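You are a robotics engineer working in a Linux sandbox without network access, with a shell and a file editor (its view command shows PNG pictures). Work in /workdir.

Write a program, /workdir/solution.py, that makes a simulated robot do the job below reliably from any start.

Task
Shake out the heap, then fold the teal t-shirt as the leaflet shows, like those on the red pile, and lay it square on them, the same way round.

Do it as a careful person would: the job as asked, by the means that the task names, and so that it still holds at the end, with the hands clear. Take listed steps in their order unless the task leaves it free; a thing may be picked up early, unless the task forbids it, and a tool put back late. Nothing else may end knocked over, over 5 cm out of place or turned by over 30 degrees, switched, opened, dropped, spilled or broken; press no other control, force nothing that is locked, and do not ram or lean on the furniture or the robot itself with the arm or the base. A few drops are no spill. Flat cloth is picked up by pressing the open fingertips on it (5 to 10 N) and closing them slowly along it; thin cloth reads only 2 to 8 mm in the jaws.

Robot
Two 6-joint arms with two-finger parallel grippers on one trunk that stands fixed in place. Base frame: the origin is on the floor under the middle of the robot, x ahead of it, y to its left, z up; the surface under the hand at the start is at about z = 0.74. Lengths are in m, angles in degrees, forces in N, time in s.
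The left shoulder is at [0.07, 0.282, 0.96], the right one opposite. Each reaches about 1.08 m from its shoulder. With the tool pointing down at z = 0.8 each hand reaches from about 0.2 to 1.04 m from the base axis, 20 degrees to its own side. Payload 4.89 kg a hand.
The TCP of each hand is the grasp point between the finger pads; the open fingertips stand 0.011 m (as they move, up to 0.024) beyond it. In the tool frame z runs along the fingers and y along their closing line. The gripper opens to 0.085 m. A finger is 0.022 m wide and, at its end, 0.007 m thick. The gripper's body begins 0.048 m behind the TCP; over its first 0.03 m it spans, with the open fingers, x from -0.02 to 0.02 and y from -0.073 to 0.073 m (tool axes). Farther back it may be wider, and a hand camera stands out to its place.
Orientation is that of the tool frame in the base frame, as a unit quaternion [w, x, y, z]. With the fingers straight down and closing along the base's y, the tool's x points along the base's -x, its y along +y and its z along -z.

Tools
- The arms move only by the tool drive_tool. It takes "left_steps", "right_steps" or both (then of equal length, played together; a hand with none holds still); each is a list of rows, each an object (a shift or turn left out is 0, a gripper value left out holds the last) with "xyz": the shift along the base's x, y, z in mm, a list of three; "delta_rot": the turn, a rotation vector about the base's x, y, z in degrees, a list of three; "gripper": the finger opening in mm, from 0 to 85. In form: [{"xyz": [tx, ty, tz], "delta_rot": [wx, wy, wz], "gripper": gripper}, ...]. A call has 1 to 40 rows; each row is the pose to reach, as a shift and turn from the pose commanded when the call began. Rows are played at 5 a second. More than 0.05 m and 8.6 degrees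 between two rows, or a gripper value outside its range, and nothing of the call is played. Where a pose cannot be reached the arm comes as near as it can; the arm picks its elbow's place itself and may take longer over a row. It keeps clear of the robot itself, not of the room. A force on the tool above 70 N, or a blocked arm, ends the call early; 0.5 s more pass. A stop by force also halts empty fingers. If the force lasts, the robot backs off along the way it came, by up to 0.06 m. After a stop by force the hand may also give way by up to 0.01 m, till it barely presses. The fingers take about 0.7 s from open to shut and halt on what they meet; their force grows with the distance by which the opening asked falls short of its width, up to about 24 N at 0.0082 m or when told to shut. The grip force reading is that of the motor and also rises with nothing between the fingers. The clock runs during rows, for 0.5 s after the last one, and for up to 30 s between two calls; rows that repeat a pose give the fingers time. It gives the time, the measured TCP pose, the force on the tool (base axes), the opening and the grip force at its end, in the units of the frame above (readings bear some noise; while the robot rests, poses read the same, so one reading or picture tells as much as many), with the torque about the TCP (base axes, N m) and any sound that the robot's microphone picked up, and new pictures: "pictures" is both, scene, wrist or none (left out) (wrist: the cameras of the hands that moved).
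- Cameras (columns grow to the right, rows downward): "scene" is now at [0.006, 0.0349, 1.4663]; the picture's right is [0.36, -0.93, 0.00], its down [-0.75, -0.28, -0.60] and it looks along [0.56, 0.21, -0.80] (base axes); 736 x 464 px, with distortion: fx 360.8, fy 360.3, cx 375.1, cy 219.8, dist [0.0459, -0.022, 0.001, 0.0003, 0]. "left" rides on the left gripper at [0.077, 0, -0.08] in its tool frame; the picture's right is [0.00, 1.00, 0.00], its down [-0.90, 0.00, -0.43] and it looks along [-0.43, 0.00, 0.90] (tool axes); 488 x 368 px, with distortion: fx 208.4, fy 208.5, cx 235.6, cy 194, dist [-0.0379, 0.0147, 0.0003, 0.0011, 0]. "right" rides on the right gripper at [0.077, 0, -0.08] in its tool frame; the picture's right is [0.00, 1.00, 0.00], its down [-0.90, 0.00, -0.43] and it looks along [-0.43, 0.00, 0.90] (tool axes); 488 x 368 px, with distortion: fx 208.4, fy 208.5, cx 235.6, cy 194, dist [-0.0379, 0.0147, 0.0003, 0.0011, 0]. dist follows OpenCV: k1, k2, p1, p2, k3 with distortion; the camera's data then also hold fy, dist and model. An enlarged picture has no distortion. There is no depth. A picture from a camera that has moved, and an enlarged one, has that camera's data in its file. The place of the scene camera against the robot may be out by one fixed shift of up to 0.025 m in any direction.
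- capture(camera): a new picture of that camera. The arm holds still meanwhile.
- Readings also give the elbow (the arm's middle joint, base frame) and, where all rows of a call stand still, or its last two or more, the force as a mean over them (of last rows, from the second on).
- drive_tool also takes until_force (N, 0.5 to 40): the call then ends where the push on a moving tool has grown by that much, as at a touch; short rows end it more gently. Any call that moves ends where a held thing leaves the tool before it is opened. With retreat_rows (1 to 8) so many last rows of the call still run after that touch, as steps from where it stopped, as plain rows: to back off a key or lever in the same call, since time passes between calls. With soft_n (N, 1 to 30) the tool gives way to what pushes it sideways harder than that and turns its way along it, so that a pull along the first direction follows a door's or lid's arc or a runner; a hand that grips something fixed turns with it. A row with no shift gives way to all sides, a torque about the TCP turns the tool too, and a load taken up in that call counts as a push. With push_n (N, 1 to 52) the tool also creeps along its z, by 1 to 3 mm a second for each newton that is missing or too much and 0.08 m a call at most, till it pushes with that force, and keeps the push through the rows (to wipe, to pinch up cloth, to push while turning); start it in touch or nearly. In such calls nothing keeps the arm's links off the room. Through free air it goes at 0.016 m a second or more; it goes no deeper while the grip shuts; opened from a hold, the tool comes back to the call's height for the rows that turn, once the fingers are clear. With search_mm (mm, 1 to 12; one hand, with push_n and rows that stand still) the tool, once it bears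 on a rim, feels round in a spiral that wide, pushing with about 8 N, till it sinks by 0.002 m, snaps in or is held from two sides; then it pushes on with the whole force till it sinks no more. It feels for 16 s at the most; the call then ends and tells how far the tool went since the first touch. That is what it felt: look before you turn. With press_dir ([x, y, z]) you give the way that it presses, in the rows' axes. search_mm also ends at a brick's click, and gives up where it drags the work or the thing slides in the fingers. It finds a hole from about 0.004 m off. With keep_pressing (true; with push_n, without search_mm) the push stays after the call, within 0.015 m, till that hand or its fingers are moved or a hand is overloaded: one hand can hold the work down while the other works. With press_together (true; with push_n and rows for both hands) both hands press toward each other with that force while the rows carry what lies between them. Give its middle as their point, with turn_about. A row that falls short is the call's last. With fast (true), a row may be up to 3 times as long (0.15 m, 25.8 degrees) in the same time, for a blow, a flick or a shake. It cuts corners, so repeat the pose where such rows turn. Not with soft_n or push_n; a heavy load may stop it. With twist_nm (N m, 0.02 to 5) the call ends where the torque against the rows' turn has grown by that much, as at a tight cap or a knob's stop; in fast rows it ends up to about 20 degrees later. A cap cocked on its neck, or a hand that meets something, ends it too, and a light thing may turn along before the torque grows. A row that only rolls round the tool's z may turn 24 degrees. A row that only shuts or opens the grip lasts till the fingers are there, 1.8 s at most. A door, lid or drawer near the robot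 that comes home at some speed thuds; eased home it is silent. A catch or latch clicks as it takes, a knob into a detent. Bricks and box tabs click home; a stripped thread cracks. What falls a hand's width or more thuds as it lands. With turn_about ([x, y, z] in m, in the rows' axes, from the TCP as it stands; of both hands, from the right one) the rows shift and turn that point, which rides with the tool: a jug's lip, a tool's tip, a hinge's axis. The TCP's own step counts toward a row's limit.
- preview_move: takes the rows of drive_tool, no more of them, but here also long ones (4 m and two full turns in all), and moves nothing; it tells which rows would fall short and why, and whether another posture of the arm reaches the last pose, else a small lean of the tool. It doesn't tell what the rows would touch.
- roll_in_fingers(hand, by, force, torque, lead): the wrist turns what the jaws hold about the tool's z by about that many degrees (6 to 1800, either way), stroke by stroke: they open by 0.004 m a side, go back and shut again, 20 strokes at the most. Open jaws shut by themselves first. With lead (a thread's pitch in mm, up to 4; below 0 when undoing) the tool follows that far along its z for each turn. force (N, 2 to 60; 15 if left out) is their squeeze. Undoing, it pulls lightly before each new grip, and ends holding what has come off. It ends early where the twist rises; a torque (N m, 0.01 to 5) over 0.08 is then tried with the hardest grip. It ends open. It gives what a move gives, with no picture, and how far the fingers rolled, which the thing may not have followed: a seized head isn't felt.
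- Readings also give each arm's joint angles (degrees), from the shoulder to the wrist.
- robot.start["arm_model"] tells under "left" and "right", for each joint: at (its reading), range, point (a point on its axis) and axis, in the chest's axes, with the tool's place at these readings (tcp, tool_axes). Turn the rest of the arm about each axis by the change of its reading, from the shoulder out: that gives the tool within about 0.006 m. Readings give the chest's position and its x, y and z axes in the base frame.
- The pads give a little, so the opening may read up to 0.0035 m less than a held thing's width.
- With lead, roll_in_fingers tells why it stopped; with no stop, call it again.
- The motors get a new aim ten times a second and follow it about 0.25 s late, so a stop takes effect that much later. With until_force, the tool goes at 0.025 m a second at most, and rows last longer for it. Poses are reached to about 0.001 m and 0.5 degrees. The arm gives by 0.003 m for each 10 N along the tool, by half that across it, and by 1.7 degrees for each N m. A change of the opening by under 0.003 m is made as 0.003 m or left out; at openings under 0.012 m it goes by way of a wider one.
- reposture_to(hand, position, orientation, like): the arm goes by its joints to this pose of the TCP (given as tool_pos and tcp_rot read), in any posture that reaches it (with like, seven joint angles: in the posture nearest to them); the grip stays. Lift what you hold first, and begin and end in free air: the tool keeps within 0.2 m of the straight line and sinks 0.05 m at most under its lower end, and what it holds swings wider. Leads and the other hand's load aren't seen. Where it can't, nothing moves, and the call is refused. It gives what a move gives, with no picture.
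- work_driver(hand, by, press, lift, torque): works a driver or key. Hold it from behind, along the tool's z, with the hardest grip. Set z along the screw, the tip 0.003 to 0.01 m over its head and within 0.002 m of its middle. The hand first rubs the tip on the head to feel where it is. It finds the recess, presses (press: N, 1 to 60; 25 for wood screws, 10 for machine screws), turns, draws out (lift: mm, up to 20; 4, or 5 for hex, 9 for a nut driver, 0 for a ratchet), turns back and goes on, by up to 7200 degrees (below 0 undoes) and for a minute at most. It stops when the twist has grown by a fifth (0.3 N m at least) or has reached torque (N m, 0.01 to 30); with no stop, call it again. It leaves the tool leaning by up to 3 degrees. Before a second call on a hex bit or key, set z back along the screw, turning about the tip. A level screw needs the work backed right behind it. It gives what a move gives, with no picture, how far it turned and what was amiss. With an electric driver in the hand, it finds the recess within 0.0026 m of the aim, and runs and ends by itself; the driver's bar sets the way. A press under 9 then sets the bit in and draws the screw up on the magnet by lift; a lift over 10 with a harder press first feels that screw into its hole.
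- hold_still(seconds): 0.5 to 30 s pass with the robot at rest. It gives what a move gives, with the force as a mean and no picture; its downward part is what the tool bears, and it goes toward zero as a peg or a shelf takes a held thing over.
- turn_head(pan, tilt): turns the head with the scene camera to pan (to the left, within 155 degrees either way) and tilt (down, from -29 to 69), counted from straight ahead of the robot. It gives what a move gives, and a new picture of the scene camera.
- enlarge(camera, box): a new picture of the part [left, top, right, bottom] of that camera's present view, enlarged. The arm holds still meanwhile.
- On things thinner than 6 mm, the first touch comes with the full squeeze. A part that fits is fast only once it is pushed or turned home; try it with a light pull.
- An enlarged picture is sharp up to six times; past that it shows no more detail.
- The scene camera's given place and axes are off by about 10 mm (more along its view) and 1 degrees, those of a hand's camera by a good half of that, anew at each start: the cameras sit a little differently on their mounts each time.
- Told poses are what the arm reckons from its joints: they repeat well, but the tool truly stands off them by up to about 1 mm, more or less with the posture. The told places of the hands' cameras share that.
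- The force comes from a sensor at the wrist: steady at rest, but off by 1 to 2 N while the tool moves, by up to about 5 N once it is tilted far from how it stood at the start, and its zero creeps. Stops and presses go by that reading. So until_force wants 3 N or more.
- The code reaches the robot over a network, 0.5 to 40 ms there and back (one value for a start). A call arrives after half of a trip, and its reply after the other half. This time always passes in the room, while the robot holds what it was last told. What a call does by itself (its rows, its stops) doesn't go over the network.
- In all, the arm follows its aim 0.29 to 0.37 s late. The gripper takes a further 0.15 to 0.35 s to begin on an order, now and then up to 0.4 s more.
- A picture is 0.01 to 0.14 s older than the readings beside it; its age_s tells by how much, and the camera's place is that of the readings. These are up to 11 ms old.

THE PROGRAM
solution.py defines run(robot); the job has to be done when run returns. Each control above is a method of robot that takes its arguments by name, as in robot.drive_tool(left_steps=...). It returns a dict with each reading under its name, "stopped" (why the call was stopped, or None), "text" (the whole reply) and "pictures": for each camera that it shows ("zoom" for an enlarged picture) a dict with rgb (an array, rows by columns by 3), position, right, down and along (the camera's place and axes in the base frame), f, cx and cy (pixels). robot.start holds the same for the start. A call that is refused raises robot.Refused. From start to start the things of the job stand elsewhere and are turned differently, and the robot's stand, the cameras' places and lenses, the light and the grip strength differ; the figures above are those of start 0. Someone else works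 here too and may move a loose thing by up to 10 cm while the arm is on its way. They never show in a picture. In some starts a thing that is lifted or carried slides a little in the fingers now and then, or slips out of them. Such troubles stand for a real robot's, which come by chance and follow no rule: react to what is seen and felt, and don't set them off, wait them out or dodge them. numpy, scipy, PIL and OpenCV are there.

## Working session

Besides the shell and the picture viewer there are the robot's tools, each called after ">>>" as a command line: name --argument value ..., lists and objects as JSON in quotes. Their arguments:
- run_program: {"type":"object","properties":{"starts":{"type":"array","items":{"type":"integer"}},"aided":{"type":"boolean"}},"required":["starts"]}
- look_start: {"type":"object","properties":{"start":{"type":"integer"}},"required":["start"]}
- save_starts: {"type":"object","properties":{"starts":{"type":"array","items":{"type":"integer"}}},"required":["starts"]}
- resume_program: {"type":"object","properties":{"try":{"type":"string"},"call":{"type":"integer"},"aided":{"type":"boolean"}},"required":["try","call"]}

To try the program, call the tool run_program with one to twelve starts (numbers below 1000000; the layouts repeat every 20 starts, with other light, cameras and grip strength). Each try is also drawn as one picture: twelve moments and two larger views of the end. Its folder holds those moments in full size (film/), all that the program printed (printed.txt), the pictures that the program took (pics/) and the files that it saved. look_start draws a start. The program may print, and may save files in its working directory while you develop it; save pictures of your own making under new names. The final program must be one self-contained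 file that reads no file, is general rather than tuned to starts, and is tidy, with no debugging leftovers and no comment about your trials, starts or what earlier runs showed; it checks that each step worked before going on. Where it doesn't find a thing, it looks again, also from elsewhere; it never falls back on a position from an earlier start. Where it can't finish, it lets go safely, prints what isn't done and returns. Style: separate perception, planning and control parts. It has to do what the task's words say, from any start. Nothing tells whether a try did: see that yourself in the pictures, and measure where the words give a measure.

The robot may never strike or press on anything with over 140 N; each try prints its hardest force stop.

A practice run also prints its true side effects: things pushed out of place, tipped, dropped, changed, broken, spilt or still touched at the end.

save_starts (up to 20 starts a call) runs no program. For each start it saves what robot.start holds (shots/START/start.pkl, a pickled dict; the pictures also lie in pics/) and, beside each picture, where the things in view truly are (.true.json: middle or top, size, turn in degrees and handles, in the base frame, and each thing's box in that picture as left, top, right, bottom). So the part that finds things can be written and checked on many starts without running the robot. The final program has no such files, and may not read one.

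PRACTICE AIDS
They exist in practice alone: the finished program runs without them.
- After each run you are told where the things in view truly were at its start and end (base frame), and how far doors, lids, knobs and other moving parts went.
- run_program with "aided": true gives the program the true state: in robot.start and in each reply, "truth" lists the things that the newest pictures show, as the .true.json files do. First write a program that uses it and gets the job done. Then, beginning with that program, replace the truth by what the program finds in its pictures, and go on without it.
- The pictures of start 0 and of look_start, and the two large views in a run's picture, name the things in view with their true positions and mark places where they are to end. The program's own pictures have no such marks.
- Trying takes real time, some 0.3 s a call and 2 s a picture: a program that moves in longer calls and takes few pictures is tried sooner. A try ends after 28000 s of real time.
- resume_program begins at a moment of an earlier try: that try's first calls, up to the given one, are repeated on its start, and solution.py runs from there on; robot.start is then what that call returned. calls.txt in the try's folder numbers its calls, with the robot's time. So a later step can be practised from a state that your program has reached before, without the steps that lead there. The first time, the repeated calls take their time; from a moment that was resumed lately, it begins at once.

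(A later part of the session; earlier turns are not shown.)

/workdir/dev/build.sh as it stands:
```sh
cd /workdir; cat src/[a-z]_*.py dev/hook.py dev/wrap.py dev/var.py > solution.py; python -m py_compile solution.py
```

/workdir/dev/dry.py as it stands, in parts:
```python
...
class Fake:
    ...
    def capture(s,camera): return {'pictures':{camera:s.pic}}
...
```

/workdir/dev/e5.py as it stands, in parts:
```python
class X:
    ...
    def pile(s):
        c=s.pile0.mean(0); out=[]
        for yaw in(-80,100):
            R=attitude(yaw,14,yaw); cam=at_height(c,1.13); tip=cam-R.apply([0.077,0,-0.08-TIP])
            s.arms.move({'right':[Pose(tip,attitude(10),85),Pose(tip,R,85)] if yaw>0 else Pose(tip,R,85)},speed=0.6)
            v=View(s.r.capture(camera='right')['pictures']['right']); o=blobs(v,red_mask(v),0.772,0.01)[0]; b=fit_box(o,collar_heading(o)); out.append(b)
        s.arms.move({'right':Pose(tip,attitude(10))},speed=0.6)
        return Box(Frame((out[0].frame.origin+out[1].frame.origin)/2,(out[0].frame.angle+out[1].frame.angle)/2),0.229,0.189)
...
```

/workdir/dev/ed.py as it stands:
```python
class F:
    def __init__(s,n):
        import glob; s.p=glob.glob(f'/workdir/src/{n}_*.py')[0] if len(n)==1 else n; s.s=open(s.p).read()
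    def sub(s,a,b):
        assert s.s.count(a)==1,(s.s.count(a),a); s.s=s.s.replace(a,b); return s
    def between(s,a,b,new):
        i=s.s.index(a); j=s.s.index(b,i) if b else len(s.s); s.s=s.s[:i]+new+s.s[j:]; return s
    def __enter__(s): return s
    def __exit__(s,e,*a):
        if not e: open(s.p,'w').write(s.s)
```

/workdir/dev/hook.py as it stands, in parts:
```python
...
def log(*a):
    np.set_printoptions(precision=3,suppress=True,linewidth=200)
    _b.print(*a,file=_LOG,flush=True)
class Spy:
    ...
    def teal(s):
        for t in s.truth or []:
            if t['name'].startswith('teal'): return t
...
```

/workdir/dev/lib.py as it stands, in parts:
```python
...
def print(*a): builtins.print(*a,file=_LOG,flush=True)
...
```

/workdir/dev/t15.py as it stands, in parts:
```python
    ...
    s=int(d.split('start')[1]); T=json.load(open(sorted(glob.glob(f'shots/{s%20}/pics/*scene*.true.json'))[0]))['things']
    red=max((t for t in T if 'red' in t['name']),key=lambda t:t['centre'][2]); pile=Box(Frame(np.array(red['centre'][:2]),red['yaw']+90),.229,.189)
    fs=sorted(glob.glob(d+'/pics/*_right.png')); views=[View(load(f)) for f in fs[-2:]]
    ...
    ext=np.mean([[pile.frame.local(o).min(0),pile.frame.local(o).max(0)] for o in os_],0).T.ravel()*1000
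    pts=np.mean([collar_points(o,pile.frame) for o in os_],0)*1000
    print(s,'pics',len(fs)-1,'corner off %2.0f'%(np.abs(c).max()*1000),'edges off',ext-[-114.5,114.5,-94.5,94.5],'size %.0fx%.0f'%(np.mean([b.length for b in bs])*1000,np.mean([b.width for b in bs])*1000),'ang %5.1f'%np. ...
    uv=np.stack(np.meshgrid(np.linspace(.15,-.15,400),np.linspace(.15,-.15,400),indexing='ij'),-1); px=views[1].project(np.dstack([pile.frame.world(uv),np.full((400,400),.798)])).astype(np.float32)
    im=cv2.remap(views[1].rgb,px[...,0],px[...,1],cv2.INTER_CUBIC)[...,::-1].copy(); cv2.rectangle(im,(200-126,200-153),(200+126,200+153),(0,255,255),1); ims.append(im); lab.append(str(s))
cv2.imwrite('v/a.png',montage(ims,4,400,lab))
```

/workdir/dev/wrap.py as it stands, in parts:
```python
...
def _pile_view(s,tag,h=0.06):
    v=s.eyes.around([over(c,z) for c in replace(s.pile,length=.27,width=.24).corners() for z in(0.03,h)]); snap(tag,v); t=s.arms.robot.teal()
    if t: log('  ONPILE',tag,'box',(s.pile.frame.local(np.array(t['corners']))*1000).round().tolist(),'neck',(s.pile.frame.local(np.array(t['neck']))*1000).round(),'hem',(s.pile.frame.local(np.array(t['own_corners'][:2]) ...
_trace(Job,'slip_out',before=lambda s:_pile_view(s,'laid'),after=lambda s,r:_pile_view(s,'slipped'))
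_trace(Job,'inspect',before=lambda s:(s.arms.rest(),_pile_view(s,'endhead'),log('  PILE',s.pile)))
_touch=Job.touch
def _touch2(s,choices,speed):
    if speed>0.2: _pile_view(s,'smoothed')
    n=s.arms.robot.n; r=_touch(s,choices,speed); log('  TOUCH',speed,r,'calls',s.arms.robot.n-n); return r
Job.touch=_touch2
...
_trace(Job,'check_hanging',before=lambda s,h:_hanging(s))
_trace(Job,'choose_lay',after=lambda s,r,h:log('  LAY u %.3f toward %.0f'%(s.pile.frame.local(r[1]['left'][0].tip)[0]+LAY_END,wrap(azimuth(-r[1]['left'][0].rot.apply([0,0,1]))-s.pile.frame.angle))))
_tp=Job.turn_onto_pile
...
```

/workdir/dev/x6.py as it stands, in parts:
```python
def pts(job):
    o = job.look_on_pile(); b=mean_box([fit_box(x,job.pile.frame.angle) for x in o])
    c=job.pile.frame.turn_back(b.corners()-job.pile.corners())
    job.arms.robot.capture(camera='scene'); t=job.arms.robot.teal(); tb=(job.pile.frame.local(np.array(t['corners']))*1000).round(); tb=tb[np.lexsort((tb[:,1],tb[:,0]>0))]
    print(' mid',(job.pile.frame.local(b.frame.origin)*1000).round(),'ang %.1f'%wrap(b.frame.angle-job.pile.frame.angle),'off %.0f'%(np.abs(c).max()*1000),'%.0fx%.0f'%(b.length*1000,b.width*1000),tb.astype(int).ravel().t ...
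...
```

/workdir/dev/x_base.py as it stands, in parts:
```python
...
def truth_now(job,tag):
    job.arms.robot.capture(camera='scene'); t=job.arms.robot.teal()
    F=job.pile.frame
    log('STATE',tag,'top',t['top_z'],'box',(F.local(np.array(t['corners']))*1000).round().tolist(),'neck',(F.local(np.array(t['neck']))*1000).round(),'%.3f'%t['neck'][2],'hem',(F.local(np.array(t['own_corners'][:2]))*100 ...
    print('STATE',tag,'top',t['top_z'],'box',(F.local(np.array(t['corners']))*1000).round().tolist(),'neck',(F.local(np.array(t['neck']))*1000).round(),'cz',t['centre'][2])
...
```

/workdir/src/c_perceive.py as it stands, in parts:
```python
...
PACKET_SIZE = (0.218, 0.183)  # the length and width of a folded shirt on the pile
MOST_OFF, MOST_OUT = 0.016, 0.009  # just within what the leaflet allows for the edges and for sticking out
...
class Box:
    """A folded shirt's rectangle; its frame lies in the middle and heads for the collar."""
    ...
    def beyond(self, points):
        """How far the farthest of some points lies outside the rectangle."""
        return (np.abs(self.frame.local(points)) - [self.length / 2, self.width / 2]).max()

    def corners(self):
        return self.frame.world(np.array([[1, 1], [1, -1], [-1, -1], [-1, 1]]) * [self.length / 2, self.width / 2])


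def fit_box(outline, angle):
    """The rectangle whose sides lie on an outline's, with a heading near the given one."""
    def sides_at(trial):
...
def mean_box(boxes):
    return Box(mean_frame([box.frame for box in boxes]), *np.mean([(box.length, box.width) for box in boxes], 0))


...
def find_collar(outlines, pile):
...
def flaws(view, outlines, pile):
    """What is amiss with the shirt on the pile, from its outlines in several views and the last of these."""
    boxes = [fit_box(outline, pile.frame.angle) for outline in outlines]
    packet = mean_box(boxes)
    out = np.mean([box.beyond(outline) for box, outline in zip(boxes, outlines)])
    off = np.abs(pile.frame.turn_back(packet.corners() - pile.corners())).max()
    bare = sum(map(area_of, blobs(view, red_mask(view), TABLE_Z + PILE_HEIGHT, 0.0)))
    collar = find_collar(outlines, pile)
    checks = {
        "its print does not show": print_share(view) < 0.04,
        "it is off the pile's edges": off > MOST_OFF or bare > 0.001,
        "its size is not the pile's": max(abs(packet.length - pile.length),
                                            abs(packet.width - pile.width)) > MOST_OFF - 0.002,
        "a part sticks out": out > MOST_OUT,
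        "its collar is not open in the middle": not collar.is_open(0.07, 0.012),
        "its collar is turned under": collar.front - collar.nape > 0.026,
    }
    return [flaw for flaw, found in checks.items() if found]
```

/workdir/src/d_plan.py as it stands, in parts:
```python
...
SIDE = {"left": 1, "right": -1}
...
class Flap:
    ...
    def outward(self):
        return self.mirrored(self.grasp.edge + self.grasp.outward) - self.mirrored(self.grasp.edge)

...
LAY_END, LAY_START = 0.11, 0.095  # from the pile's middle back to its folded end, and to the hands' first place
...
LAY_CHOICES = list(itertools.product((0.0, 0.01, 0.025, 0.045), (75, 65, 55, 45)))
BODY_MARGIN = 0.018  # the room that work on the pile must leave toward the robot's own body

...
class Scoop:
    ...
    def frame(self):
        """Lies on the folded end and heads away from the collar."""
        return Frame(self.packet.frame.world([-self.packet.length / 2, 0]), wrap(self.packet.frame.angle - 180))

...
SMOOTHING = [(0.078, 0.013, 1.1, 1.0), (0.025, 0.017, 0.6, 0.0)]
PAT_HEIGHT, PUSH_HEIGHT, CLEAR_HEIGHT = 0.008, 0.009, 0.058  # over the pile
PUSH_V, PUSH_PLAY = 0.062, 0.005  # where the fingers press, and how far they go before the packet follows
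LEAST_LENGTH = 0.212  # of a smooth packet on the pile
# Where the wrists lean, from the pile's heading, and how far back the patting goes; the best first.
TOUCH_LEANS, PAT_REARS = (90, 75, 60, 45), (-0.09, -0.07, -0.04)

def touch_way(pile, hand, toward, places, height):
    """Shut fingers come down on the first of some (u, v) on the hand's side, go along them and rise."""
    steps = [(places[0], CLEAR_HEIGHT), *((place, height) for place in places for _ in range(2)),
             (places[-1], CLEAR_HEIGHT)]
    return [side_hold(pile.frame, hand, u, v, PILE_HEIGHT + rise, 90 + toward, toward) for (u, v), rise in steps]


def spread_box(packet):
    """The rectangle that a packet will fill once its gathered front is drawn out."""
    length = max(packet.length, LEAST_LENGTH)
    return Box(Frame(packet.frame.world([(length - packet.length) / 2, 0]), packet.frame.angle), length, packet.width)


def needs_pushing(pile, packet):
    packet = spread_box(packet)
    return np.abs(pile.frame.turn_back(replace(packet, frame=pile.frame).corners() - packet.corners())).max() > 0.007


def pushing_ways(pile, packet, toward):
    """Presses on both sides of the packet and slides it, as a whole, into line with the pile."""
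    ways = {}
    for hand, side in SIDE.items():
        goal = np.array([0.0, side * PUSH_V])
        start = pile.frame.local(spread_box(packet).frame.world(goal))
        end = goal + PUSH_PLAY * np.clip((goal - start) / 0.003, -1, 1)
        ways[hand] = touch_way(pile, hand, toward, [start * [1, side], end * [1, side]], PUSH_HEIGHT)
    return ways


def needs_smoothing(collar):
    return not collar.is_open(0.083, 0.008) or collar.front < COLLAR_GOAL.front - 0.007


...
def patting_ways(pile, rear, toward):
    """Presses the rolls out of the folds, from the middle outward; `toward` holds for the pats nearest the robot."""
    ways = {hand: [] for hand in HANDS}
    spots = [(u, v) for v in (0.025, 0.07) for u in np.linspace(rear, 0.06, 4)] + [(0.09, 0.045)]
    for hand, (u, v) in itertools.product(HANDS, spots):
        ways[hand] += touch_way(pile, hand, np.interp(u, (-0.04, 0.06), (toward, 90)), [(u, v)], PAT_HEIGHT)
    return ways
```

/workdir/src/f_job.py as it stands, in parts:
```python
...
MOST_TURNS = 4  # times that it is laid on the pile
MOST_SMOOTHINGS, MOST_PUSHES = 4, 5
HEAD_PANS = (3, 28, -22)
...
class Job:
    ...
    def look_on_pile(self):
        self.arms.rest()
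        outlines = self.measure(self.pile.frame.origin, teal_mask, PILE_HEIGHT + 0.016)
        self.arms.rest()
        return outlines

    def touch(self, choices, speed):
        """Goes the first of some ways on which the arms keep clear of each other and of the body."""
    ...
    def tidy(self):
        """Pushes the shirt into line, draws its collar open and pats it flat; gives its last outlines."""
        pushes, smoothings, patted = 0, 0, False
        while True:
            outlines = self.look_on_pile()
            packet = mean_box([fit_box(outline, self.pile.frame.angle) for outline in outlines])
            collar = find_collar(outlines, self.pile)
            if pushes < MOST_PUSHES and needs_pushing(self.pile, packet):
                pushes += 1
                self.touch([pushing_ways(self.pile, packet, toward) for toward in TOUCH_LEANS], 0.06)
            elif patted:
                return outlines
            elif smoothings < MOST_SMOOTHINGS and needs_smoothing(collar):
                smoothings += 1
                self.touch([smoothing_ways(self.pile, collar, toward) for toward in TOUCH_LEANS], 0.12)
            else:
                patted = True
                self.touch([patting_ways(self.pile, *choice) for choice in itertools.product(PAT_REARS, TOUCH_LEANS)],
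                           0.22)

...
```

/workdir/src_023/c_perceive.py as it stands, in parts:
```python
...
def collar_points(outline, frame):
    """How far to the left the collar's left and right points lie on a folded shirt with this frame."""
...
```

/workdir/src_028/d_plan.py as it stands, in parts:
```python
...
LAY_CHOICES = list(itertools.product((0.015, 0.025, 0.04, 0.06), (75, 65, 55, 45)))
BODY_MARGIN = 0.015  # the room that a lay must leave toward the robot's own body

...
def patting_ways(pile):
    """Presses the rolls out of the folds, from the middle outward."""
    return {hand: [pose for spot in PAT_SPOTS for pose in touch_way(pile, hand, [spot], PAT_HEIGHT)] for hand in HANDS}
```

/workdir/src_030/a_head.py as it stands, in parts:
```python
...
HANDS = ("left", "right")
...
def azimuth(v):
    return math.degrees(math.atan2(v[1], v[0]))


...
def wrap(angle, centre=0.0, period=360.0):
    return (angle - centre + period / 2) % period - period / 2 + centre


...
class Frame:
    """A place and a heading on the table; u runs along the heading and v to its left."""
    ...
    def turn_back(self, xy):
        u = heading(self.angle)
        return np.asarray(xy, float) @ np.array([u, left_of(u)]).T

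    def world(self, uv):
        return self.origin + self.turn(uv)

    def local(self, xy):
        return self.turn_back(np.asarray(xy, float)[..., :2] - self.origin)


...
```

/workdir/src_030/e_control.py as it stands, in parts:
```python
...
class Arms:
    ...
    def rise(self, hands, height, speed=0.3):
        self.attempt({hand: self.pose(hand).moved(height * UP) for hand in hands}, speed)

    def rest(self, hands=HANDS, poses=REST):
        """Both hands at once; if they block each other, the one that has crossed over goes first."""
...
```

```bash
cd /workdir; python - <<'E'
import sys
sys.path.insert(0,'dev')
from ed import F
with F('d') as d:
    d.sub('''PAT_HEIGHT, PUSH_HEIGHT, CLEAR_HEIGHT = 0.008, 0.009, 0.058  # over the pile
PUSH_V, PUSH_PLAY = 0.062, 0.005  # where the fingers press, and how far they go before the packet follows
''','''PAT_HEIGHT, PUSH_HEIGHT, CLEAR_HEIGHT = 0.008, 0.006, 0.058  # over the pile
PUSH_SPOTS = [(-0.075, 0.06), (0.05, 0.06)]  # from the packet's middle, on either side
PUSH_PLAY = 0.004  # how far the fingers go before the packet follows
MOST_ASKEW = 0.009  # how far a shift and a turn may put the packet's corners off the pile's
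''')
    d.sub('''def touch_way(pile, hand, toward, places, height):
    """Shut fingers come down on the first of some (u, v) on the hand's side, go along them and rise."""
    steps = [(places[0], CLEAR_HEIGHT), *((place, height) for place in places for _ in range(2)),
''','''def lean_at(u, toward):
    """The wrists lean `toward` where the pile is nearest the robot, and straight outward at its collar."""
    return np.interp(u, (-0.04, 0.06), (toward, 90))


def touch_way(pile, hand, toward, places, height):
    """Shut fingers come down on the first of some (u, v) on the hand's side, go along them and rise."""
    steps = [(places[0], CLEAR_HEIGHT), *((place, height) for place in places for _ in range(2)),
''')
    d.between('def needs_pushing','def needs_smoothing','''def needs_pushing(pile, packet):
    packet = spread_box(packet)
    return packet.corners_off(replace(packet, frame=pile.frame)) > MOST_ASKEW


def pushing_ways(pile, packet, toward):
    """Presses on both sides of the packet, behind and then in front, and slides each end into line with the pile."""
    ways = {hand: [] for hand in HANDS}
    for (hand, side), (u, v) in itertools.product(SIDE.items(), PUSH_SPOTS):
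        start = pile.frame.local(spread_box(packet).frame.world([u, side * v])) * [1, side]
        shift = [u, v] - start
        end = start + shift + PUSH_PLAY * shift / max(np.linalg.norm(shift), PUSH_PLAY)
        ways[hand] += touch_way(pile, hand, lean_at(u, toward), np.linspace(start, end, 4), PUSH_HEIGHT)
    return ways


''')
    d.sub('''"""Presses the rolls out of the folds, from the middle outward; `toward` holds for the pats nearest the robot."""''','''"""Presses the rolls out of the folds, from the middle outward."""''')
    d.sub('np.interp(u, (-0.04, 0.06), (toward, 90)), [(u, v)], PAT_HEIGHT)','lean_at(u, toward), [(u, v)], PAT_HEIGHT)')
    d.sub('BODY_MARGIN = 0.018','BODY_MARGIN = 0.015')
with F('c') as c:
    c.sub('''[self.length / 2, self.width / 2])


def fit_box''','''[self.length / 2, self.width / 2])

    def corners_off(self, goal):
        """How far the corners lie from those of another rectangle, along or across it."""
        return np.abs(goal.frame.turn_back(self.corners() - goal.corners())).max()


def fit_box''')
    c.sub('''    off = np.abs(pile.frame.turn_back(packet.corners() - pile.corners())).max()
''','''    misfit = max(abs(packet.length - pile.length), abs(packet.width - pile.width))
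''')
    c.sub('off > MOST_OFF or bare','packet.corners_off(pile) > MOST_OFF or bare')
    c.between('''        "its size is not the pile's"''','''        "a part sticks out"''','''        "its size is not the pile's": misfit > MOST_OFF - 0.002,
''')
with F('f') as f:
    f.sub('MOST_SMOOTHINGS, MOST_PUSHES = 4, 5','MOST_SMOOTHINGS, MOST_PUSHES = 4, 4')
    f.sub('for toward in TOUCH_LEANS], 0.06)','for toward in TOUCH_LEANS], 0.12)')
with F('dev/wrap.py') as w:
    w.sub("before=lambda s:(s.arms.rest(),_pile_view(s,'endhead')","before=lambda s,o:(s.arms.rest(),_pile_view(s,'endhead')")
    w.sub("log('  TOUCH',speed,r,","log('  TOUCH',speed,len(choices[0]['left']),")
    w.sub("[0]+LAY_END,","[0]+LAY_START,")
with F('dev/t15.py') as t:
    t.sub("pts=np.mean([collar_points(o,pile.frame) for o in os_],0)*1000","col=find_collar(os_,pile); pts=np.array([col.left,col.right])*1000")
    t.sub(",.229,.189)",",.218,.183)").sub("[-114.5,114.5,-94.5,94.5]","[-109,109,-91.5,91.5]").sub("(200-126,200-153),(200+126,200+153)","(200-122,200-145),(200+122,200+145)")
    t.sub("pts[0]-pts[1]))","pts[0]-pts[1]),'front %.0f nape %.0f'%(col.front*1000,col.nape*1000))")
E
cat src/[a-z]_*.py > /tmp/s.py; python -m py_compile /tmp/s.py; awk 'length>120{print FILENAME": "FNR}' src/*.py; cat dev/xb.sh; grep -n "PILES" -r dev/*.py | head -3; cat dev/t17.py
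```

```text
cd /workdir; (cat src/[a-z]_*.py dev/hook.py dev/x_base.py $1; echo "LAYOUT=$2") > solution.py; python -m py_compile solution.py
dev/hook.py:28:PILES=[(.479,-.232,30),(.461,-.497,-13),(.378,-.339,11),(.354,-.37,-4),(.452,-.239,31),(.46,-.363,3),(.396,-.538,6),(.479,-.402,-23),(.363,-.369,-1),(.43,-.471,-27),(.364,-.341,-5),(.41,-.237,-18),(.448,-.404,-1),(.389,-.342,20),(.538,-.348,17),(.411,-.362,-9),(.453,-.395,25),(.56,-.374,30),(.365,-.373,-16),(.401,-.394,-4)]
dev/hook.py:31:    return int(np.argmin(np.linalg.norm(np.array(PILES)[:,:2]-reds[0][:2],axis=1))) if reds else -1
dev/p1.py:7:    for k,(x,y,a) in enumerate(PILES+[(.33,-.35,0),(.35,-.27,-20),(.35,-.5,20)]):
import sys,glob,numpy as np
sys.path.insert(0,'dev'); from ik import *
exec(''.join(open(f).read() for f in sorted(glob.glob('src/[a-d]_*.py'))))
exec(open('dev/hook.py').read().split('PILES=')[1].split('\n')[0].join(['PILES=','']))
np.set_printoptions(precision=3,suppress=True,linewidth=200)
def seg(p,a,b):
    t=np.clip((p-a)@(b-a)/((b-a)@(b-a)),0,1); return np.linalg.norm(a+t*(b-a)-p)
def show(tag,poses):
    S={}
    for h in HANDS:
        q=follow(h,[REST[h],Pose(poses[h].tip+[.12,.16,0],poses[h].rot),poses[h]],6)[-1]; P,A,r=fk(h,q); S[h]=(q,P,A,r)
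    q,P,A,r=S['right']; a=P[1]; b=P[3]+A[1]*((P[1]-P[3])@A[1])
    cam={h:S[h][1][-1]+S[h][3].apply(HAND_CAMERA) for h in HANDS}
    print(tag,'tcpR',P[-1],'q',q.round(),'upper',a,b,'camL',cam['left'],'d %.3f'%seg(cam['left'],a,b),'camR',cam['right'],'d %.3f'%seg(cam['right'],a,b),'Lwrist %.3f'%seg(S['left'][1][-1]-S['left'][3].apply([0,0,.14]),a,b),'neck %.3f'%min(np.hypot(*(a+t*(b-a))[:2]) for t in np.linspace(0,1,20)))
if __name__=='__main__':
  H=Hold(.076,.1545)
  for k,t in((3,65),(6,45),(10,55),(13,55),(16,55),(8,65),(2,65),(18,65),(10,75)):
    x,y,a=PILES[k]; F=Frame(np.array([x,y]),a)
    show(f'{k} {t}',H.touching(F,.015,t,.02))
```

```bash
cd /workdir; cat > dev/t19.py <<'E'
import sys,glob,numpy as np
exec(''.join(open(f).read() for f in sorted(glob.glob('src/[a-z]_*.py'))))
np.set_printoptions(precision=3,suppress=True,linewidth=200)
pile=Box(Frame(np.array([.461,-.497]),-13),*PACKET_SIZE)
pk=Box(Frame(pile.frame.world([.008,.012]),-20),.205,.18)
print(needs_pushing(pile,pk),needs_pushing(pile,Box(Frame(pile.frame.world([-.004,.003]),-14),.205,.18)),pk.corners_off(pile))
w=pushing_ways(pile,pk,75)
for h in HANDS:
    print(h,len(w[h]))
    for p in w[h]: print('  ',pile.frame.local(p.tip),'%.3f'%p.tip[2],'%.0f'%wrap(azimuth(-p.rot.apply([0,0,1]))-pile.frame.angle))
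print(len(patting_ways(pile,-.09,75)['left']))
E
python dev/t19.py
cat > dev/x7.py <<'E'
def pts(job):
    o = job.look_on_pile(); b=mean_box([fit_box(x,job.pile.frame.angle) for x in o])
    job.arms.robot.capture(camera='scene'); t=job.arms.robot.teal(); tb=(job.pile.frame.local(np.array(t['corners']))*1000).round(); tb=tb[np.lexsort((tb[:,1],tb[:,0]>0))]
    print(' mid',(job.pile.frame.local(b.frame.origin)*1000).round(),'ang %.1f'%wrap(b.frame.angle-job.pile.frame.angle),'off %.0f'%(b.corners_off(job.pile)*1000),'%.0fx%.0f'%(b.length*1000,b.width*1000),tb.astype(int).ravel().tolist(),t['top_z']); return b
def experiment(job):
    b=pts(job)
    wrong=Box(Frame(job.pile.frame.world([0.008,0.012]),job.pile.frame.angle-7),*PACKET_SIZE)
    job.touch([pushing_ways(wrong,b,90)],0.12); b=pts(job)
    t=job.touch
    def tt(c,s):
        print('touch',len(c[0]['left']),s); t(c,s)
    job.touch=tt
    lp=job.look_on_pile
    def l2():
        o=lp(); b=mean_box([fit_box(x,job.pile.frame.angle) for x in o]); print('  see',(job.pile.frame.local(b.frame.origin)*1000).round(),'ang %.1f'%wrap(b.frame.angle-job.pile.frame.angle),'off %.0f'%(b.corners_off(job.pile)*1000),'%.0fx%.0f'%(b.length*1000,b.width*1000),find_collar(o,job.pile)); return o
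    job.look_on_pile=l2
    o=job.tidy(); print(flaws(job.view,o,job.pile)); truth_now(job,'end')
E
sh dev/xb.sh dev/x7.py 1
```

```text
True False 0.026662454051308696
left 20
   [-0.056  0.08 ] 0.840 75
   [-0.056  0.08 ] 0.788 75
   [-0.056  0.08 ] 0.788 75
   [-0.063  0.073] 0.788 75
   [-0.063  0.073] 0.788 75
   [-0.07   0.065] 0.788 75
   [-0.07   0.065] 0.788 75
   [-0.078  0.057] 0.788 75
   [-0.078  0.057] 0.788 75
   [-0.078  0.057] 0.840 75
   [0.068 0.065] 0.840 88
   [0.068 0.065] 0.788 88
   [0.068 0.065] 0.788 88
   [0.061 0.063] 0.788 88
   [0.061 0.063] 0.788 88
   [0.054 0.061] 0.788 88
   [0.054 0.061] 0.788 88
   [0.046 0.059] 0.788 88
   [0.046 0.059] 0.788 88
   [0.046 0.059] 0.840 88
right 20
   [-0.07  -0.039] 0.840 -75
   [-0.07  -0.039] 0.788 -75
   [-0.07  -0.039] 0.788 -75
   [-0.072 -0.047] 0.788 -75
   [-0.072 -0.047] 0.788 -75
   [-0.074 -0.056] 0.788 -75
   [-0.074 -0.056] 0.788 -75
   [-0.076 -0.064] 0.788 -75
   [-0.076 -0.064] 0.788 -75
   [-0.076 -0.064] 0.840 -75
   [ 0.054 -0.054] 0.840 -88
   [ 0.054 -0.054] 0.788 -88
   [ 0.054 -0.054] 0.788 -88
   [ 0.052 -0.057] 0.788 -88
   [ 0.052 -0.057] 0.788 -88
   [ 0.05 -0.06] 0.788 -88
   [ 0.05 -0.06] 0.788 -88
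   [ 0.048 -0.063] 0.788 -88
   [ 0.048 -0.063] 0.788 -88
   [ 0.048 -0.063] 0.840 -88
36
```

>>> resume_program --try "023_start1001" --call 77 --aided true

```text
start 1001: the program ran to its end; ended at 229 s after 52 calls; force stops 0; side effects: none; picture: runs/034_start1001/film.png
truly, at the start (base frame, m): teal t-shirt middle [0.553, -0.088, 0.742], its own corners (two of the hem, then the upper outer ends) [[0.322, -0.255, 0.742], [0.321, 0.078, 0.742], [0.667, 0.165, 0.743], [0.669, -0.34, 0.743]], the middle of its top edge [0.756, -0.087, 0.742], 100% lying open; folded red t-shirt middle [0.461, -0.497, 0.771], turned -103.0 degrees; folded red t-shirt middle [0.471, -0.498, 0.75], turned -106.0 degrees; t-shirt leaflet middle [0.868, -0.47, 0.873], turned -83.0 degrees
truly, at the end (base frame, m): teal t-shirt middle [0.448, -0.492, 0.792], its own corners (two of the hem, then the upper outer ends) [[0.536, -0.492, 0.791], [0.539, -0.549, 0.789], [0.48, -0.439, 0.791], [0.457, -0.547, 0.796]], the middle of its top edge [0.558, -0.519, 0.791], 27% lying open
 mid [-7. -4.] ang -2.5 off 18 203x174 [-107, -93, -106, 94, 78, -100, 78, 77] 0.826
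 mid [3. 6.] ang -5.8 off 21 204x173 [-106, -74, -93, 110, 82, -91, 103, 69] 0.828
  see [3. 6.] ang -5.8 off 22 204x173 Collar(left=np.float64(0.021000000000000102), right=np.float64(-0.02499999999999994), front=np.float64(0.1066485441104057), nape=np.float64(0.09043856005163707))
touch 20 0.12
  see [-3.  2.] ang -2.2 off 11 210x173 Collar(left=np.float64(0.035000000000000114), right=np.float64(-0.028999999999999942), front=np.float64(0.10478724089637326), nape=np.float64(0.083032502864929))
touch 12 0.12
  see [-1.  2.] ang -2.0 off 10 212x175 Collar(left=np.float64(0.04300000000000012), right=np.float64(-0.042999999999999955), front=np.float64(0.10776051159763364), nape=np.float64(0.0877313767295139))
touch 36 0.22
  see [-3.  2.] ang -2.0 off 9 211x178 Collar(left=np.float64(0.047000000000000125), right=np.float64(-0.04699999999999996), front=np.float64(0.10557595513960394), nape=np.float64(0.09036764679346793))
[]
STATE end top 0.808 box [[-108.0, -87.0], [79.0, -101.0], [92.0, 86.0], [-108.0, 96.0]] neck [99.  0.] cz 0.792
```

```bash
cd /workdir; cp -r src src_035; cat src/[a-z]_*.py > solution.py; python -m py_compile solution.py; cp solution.py final_035.py; grep -n "log(\|snap(\|truth\|open(" solution.py | head; python -m pyflakes solution.py 2>/dev/null
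```

```text
305:        self.colour = np.dstack([np.log(top.mean(2)), 3 * np.log(r / b), 5 * np.log(r / g)])
588:    def is_open(self, least_span, most_aside):
635:        "its collar is not open in the middle": not collar.is_open(0.07, 0.012),
1155:    return not collar.is_open(0.083, 0.008) or collar.front < COLLAR_GOAL.front - 0.007
```

>>> run_program --starts '[1020,1022,1024,1027,1029,1031,1035,1038,1023,1026,1028,1030]'

```text
start 1020: the program ran to its end; ended at 737 s after 393 calls; force stops 0; side effects: none; picture: runs/035_start1020/film.png
truly, at the start (base frame, m): teal t-shirt middle [0.455, 0.301, 0.772], its own corners (two of the hem, then the upper outer ends) [[0.534, 0.305, 0.741], [0.462, 0.296, 0.741], [0.406, 0.399, 0.741], [0.51, 0.224, 0.741]], the middle of its top edge [0.371, 0.323, 0.745], 20% lying open; folded red t-shirt middle [0.479, -0.232, 0.771], turned -60.0 degrees; folded red t-shirt middle [0.485, -0.228, 0.75], turned -63.0 degrees; t-shirt leaflet middle [0.818, -0.356, 0.873], turned -94.0 degrees
truly, at the end (base frame, m): teal t-shirt middle [0.465, -0.243, 0.792], its own corners (two of the hem, then the upper outer ends) [[0.51, -0.184, 0.789], [0.545, -0.213, 0.788], [0.454, -0.167, 0.794], [0.515, -0.278, 0.795]], the middle of its top edge [0.567, -0.177, 0.783], 28% lying open

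start 1022: the program ran to its end; ended at 365 s after 203 calls; force stops 0; side effects: none; picture: runs/035_start1022/film.png
truly, at the start (base frame, m): teal t-shirt middle [0.411, 0.269, 0.772], its own corners (two of the hem, then the upper outer ends) [[0.332, 0.265, 0.741], [0.404, 0.274, 0.741], [0.46, 0.171, 0.741], [0.356, 0.346, 0.741]], the middle of its top edge [0.495, 0.247, 0.745], 20% lying open; t-shirt leaflet middle [0.726, -0.397, 0.873], turned -93.0 degrees; folded red t-shirt middle [0.378, -0.339, 0.771], turned -79.0 degrees; folded red t-shirt middle [0.389, -0.327, 0.75], turned -82.0 degrees
truly, at the end (base frame, m): teal t-shirt middle [0.357, -0.344, 0.792], its own corners (two of the hem, then the upper outer ends) [[0.427, -0.291, 0.791], [0.439, -0.336, 0.791], [0.366, -0.286, 0.797], [0.395, -0.39, 0.792]], the middle of its top edge [0.471, -0.325, 0.783], 27% lying open; t-shirt leaflet middle [0.726, -0.397, 0.873], turned -93.0 degrees

start 1024: the program ran to its end; ended at 648 s after 356 calls; force stops 0; side effects: none; picture: runs/035_start1024/film.png
truly, at the start (base frame, m): teal t-shirt middle [0.461, 0.319, 0.772], its own corners (two of the hem, then the upper outer ends) [[0.382, 0.315, 0.741], [0.454, 0.324, 0.741], [0.51, 0.221, 0.741], [0.406, 0.396, 0.741]], the middle of its top edge [0.545, 0.297, 0.745], 20% lying open; folded red t-shirt middle [0.452, -0.239, 0.771], turned -59.0 degrees; folded red t-shirt middle [0.457, -0.234, 0.75], turned -62.0 degrees; t-shirt leaflet middle [0.812, -0.312, 0.873], turned -87.0 degrees
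truly, at the end (base frame, m): teal t-shirt middle [0.44, -0.245, 0.793], its own corners (two of the hem, then the upper outer ends) [[0.495, -0.185, 0.791], [0.522, -0.223, 0.791], [0.439, -0.179, 0.797], [0.499, -0.306, 0.793]], the middle of its top edge [0.545, -0.186, 0.783], 28% lying open

start 1027: the program ran to its end; ended at 658 s after 351 calls; force stops 0; side effects: none; picture: runs/035_start1027/film.png
truly, at the start (base frame, m): teal t-shirt middle [0.505, 0.151, 0.772], its own corners (two of the hem, then the upper outer ends) [[0.584, 0.156, 0.741], [0.512, 0.147, 0.741], [0.456, 0.249, 0.741], [0.56, 0.074, 0.741]], the middle of its top edge [0.421, 0.173, 0.745], 20% lying open; folded red t-shirt middle [0.479, -0.402, 0.771], turned -113.0 degrees; folded red t-shirt middle [0.488, -0.397, 0.75], turned -116.0 degrees; t-shirt leaflet middle [0.761, -0.515, 0.873], turned -93.0 degrees
truly, at the end (base frame, m): teal t-shirt middle [0.46, -0.398, 0.792], its own corners (two of the hem, then the upper outer ends) [[0.535, -0.386, 0.785], [0.527, -0.464, 0.789], [0.511, -0.356, 0.797], [0.477, -0.447, 0.796]], the middle of its top edge [0.573, -0.449, 0.783], 30% lying open

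start 1029: the program ran to its end; ended at 1277 s after 668 calls; force stops 0; side effects: none; picture: runs/035_start1029/film.png
truly, at the start (base frame, m): teal t-shirt middle [0.455, 0.201, 0.772], its own corners (two of the hem, then the upper outer ends) [[0.534, 0.205, 0.741], [0.462, 0.196, 0.741], [0.406, 0.299, 0.741], [0.51, 0.124, 0.741]], the middle of its top edge [0.371, 0.223, 0.745], 20% lying open; t-shirt leaflet middle [0.756, -0.419, 0.873], turned -74.0 degrees; folded red t-shirt middle [0.43, -0.471, 0.771], turned -117.0 degrees; folded red t-shirt middle [0.439, -0.467, 0.75], turned -120.0 degrees
truly, at the end (base frame, m): teal t-shirt middle [0.442, -0.475, 0.792], its own corners (two of the hem, then the upper outer ends) [[0.545, -0.464, 0.787], [0.514, -0.545, 0.788], [0.476, -0.445, 0.795], [0.434, -0.534, 0.794]], the middle of its top edge [0.551, -0.517, 0.783], 30% lying open

start 1031: the program ran to its end; ended at 296 s after 178 calls; force stops 0; side effects: none; picture: runs/035_start1031/film.png
truly, at the start (base frame, m): teal t-shirt middle [0.411, 0.319, 0.772], its own corners (two of the hem, then the upper outer ends) [[0.332, 0.315, 0.741], [0.404, 0.324, 0.741], [0.46, 0.221, 0.741], [0.356, 0.396, 0.741]], the middle of its top edge [0.495, 0.297, 0.745], 20% lying open; t-shirt leaflet middle [0.731, -0.302, 0.873], turned -81.0 degrees; folded red t-shirt middle [0.409, -0.237, 0.771], turned -108.0 degrees; folded red t-shirt middle [0.419, -0.235, 0.75], turned -110.0 degrees
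truly, at the end (base frame, m): teal t-shirt middle [0.398, -0.231, 0.793], its own corners (two of the hem, then the upper outer ends) [[0.481, -0.207, 0.792], [0.476, -0.272, 0.792], [0.418, -0.191, 0.8], [0.408, -0.29, 0.79]], the middle of its top edge [0.508, -0.261, 0.783], 28% lying open; t-shirt leaflet middle [0.731, -0.302, 0.873], turned -81.0 degrees

start 1035: the program ran to its end; ended at 290 s after 161 calls; force stops 0; side effects: none; picture: runs/035_start1035/film.png
truly, at the start (base frame, m): teal t-shirt middle [0.405, 0.301, 0.772], its own corners (two of the hem, then the upper outer ends) [[0.484, 0.305, 0.741], [0.412, 0.296, 0.741], [0.356, 0.399, 0.741], [0.46, 0.224, 0.741]], the middle of its top edge [0.321, 0.323, 0.745], 20% lying open; t-shirt leaflet middle [0.749, -0.272, 0.873], turned -88.0 degrees; folded red t-shirt middle [0.411, -0.362, 0.771], turned -99.0 degrees; folded red t-shirt middle [0.421, -0.365, 0.75], turned -102.0 degrees
truly, at the end (base frame, m): teal t-shirt middle [0.397, -0.356, 0.793], its own corners (two of the hem, then the upper outer ends) [[0.469, -0.349, 0.794], [0.483, -0.392, 0.79], [0.427, -0.324, 0.796], [0.414, -0.417, 0.795]], the middle of its top edge [0.514, -0.38, 0.783], 29% lying open; t-shirt leaflet middle [0.749, -0.272, 0.873], turned -88.0 degrees

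start 1038: the program ran to its end; ended at 2372 s after 1310 calls; force stops 0; side effects: none; picture: runs/035_start1038/film.png
truly, at the start (base frame, m): teal t-shirt middle [0.405, 0.251, 0.772], its own corners (two of the hem, then the upper outer ends) [[0.484, 0.255, 0.741], [0.412, 0.246, 0.741], [0.356, 0.349, 0.741], [0.46, 0.174, 0.741]], the middle of its top edge [0.321, 0.273, 0.745], 20% lying open; folded red t-shirt middle [0.365, -0.373, 0.771], turned -106.0 degrees; folded red t-shirt middle [0.374, -0.372, 0.75], turned -109.0 degrees; t-shirt leaflet middle [0.783, -0.376, 0.873], turned -89.0 degrees
truly, at the end (base frame, m): teal t-shirt middle [0.351, -0.365, 0.793], its own corners (two of the hem, then the upper outer ends) [[0.431, -0.337, 0.79], [0.43, -0.429, 0.793], [0.383, -0.324, 0.803], [0.332, -0.397, 0.786]], the middle of its top edge [0.465, -0.402, 0.786], 29% lying open

start 1023: the program ran to its end; ended at 186 s after 107 calls; force stops 0; side effects: none; picture: runs/035_start1023/film.png
truly, at the start (base frame, m): teal t-shirt middle [0.46, 0.047, 0.742], its own corners (two of the hem, then the upper outer ends) [[0.23, -0.121, 0.742], [0.227, 0.212, 0.742], [0.573, 0.3, 0.743], [0.577, -0.205, 0.743]], the middle of its top edge [0.663, 0.048, 0.742], 100% lying open; t-shirt leaflet middle [0.771, -0.389, 0.873], turned -95.0 degrees; folded red t-shirt middle [0.354, -0.37, 0.771], turned -94.0 degrees; folded red t-shirt middle [0.364, -0.371, 0.75], turned -96.0 degrees
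truly, at the end (base frame, m): teal t-shirt middle [0.336, -0.369, 0.792], its own corners (two of the hem, then the upper outer ends) [[0.432, -0.333, 0.789], [0.43, -0.413, 0.787], [0.36, -0.324, 0.792], [0.349, -0.421, 0.796]], the middle of its top edge [0.451, -0.381, 0.789], 28% lying open

start 1026: the program ran to its end; ended at 195 s after 111 calls; force stops 0; side effects: none; picture: runs/035_start1026/film.png
truly, at the start (base frame, m): teal t-shirt middle [0.458, -0.068, 0.742], its own corners (two of the hem, then the upper outer ends) [[0.225, -0.232, 0.742], [0.229, 0.101, 0.742], [0.576, 0.183, 0.743], [0.57, -0.322, 0.743]], the middle of its top edge [0.661, -0.07, 0.742], 100% lying open; folded red t-shirt middle [0.396, -0.538, 0.771], turned -84.0 degrees; folded red t-shirt middle [0.408, -0.529, 0.75], turned -87.0 degrees; t-shirt leaflet middle [0.783, -0.426, 0.873], turned -85.0 degrees
truly, at the end (base frame, m): teal t-shirt middle [0.381, -0.541, 0.792], its own corners (two of the hem, then the upper outer ends) [[0.473, -0.505, 0.791], [0.478, -0.556, 0.79], [0.388, -0.494, 0.796], [0.398, -0.59, 0.797]], the middle of its top edge [0.488, -0.526, 0.788], 27% lying open
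truly, parts that move: door lever turns from 0 (shut) to 40 (open) degrees: -0 at the start, -0 to -0 on the way, -0 at the end

start 1028: the program ran to its end; ended at 171 s after 103 calls; force stops 0; side effects: none; picture: runs/035_start1028/film.png
truly, at the start (base frame, m): teal t-shirt middle [0.434, 0.023, 0.742], its own corners (two of the hem, then the upper outer ends) [[0.204, -0.145, 0.742], [0.201, 0.188, 0.742], [0.547, 0.276, 0.743], [0.551, -0.229, 0.743]], the middle of its top edge [0.637, 0.024, 0.742], 100% lying open; t-shirt leaflet middle [0.78, -0.375, 0.873], turned -87.0 degrees; folded red t-shirt middle [0.363, -0.369, 0.771], turned -91.0 degrees; folded red t-shirt middle [0.373, -0.367, 0.75], turned -94.0 degrees
truly, at the end (base frame, m): teal t-shirt middle [0.346, -0.369, 0.792], its own corners (two of the hem, then the upper outer ends) [[0.447, -0.33, 0.789], [0.444, -0.424, 0.792], [0.368, -0.316, 0.792], [0.356, -0.419, 0.795]], the middle of its top edge [0.457, -0.369, 0.786], 27% lying open

start 1030: the program ran to its end; ended at 216 s after 126 calls; force stops 0; side effects: none; picture: runs/035_start1030/film.png
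truly, at the start (base frame, m): teal t-shirt middle [0.459, 0.037, 0.742], its own corners (two of the hem, then the upper outer ends) [[0.228, -0.13, 0.742], [0.227, 0.203, 0.742], [0.573, 0.29, 0.743], [0.575, -0.215, 0.743]], the middle of its top edge [0.662, 0.038, 0.742], 100% lying open; t-shirt leaflet middle [0.768, -0.398, 0.873], turned -89.0 degrees; folded red t-shirt middle [0.364, -0.341, 0.771], turned -95.0 degrees; folded red t-shirt middle [0.374, -0.343, 0.75], turned -98.0 degrees
truly, at the end (base frame, m): teal t-shirt middle [0.342, -0.344, 0.792], its own corners (two of the hem, then the upper outer ends) [[0.433, -0.315, 0.79], [0.431, -0.39, 0.788], [0.362, -0.294, 0.792], [0.361, -0.396, 0.796]], the middle of its top edge [0.457, -0.352, 0.783], 28% lying open
```

```bash
cd /workdir; for d in runs/035_*; do echo "$d: $(cat $d/printed.txt | head -3)"; done; python dev/t15.py 035
```

```text
runs/035_start1020: 
runs/035_start1022: 
runs/035_start1023: 
runs/035_start1024: 
runs/035_start1026: 
runs/035_start1027: 
runs/035_start1028: 
runs/035_start1029: 
runs/035_start1030: 
runs/035_start1031: 
runs/035_start1035: 
runs/035_start1038: 
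1020 pics 16 corner off  6 edges off [-6.  7. -6.  1.] size 222x185 ang   1.5 out 5 collar mid 5 span 98 front 116 nape 96
1022 pics 12 corner off 14 edges off [-6. -9.  2. -6.] size 210x170 ang   0.5 out 4 collar mid -5 span 94 front 100 nape 85
1023 pics 8 corner off  6 edges off [-4. -2. -6.  7.] size 216x189 ang   0.8 out 3 collar mid -2 span 98 front 107 nape 94
1024 pics 20 corner off 10 edges off [-2.  5.  6. -1.] size 221x171 ang  -1.0 out 2 collar mid -1 span 93 front 114 nape 100
1026 pics 8 corner off  9 edges off [-3. -4. -8.  3.] size 213x189 ang  -1.0 out 4 collar mid 4 span 101 front 105 nape 92
1027 pics 10 corner off 11 edges off [ -7.   1. -11.   3.] size 222x193 ang   0.8 out 2 collar mid -8 span 102 front 110 nape 100
1028 pics 8 corner off 10 edges off [-10.  -2.  -6.   7.] size 222x190 ang   1.5 out 5 collar mid 3 span 98 front 107 nape 90
1029 pics 36 corner off 42 edges off [ 17.  35. -10.  19.] size 220x191 ang   9.0 out 5 collar mid 16 span 96 front 144 nape 123
1030 pics 12 corner off 14 edges off [-4. -9. -5. -5.] size 208x179 ang   1.0 out 3 collar mid -3 span 96 front 100 nape 86
1031 pics 8 corner off  5 edges off [-3.  1. -2.  2.] size 218x181 ang   1.8 out 4 collar mid 4 span 98 front 110 nape 96
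1035 pics 8 corner off  6 edges off [-3. -0.  3.  4.] size 217x181 ang  -0.5 out 3 collar mid 0 span 98 front 109 nape 95
1038 pics 34 corner off 20 edges off [-22. -17.  -4.   6.] size 218x190 ang   0.5 out 3 collar mid -6 span 100 front 92 nape 80
```

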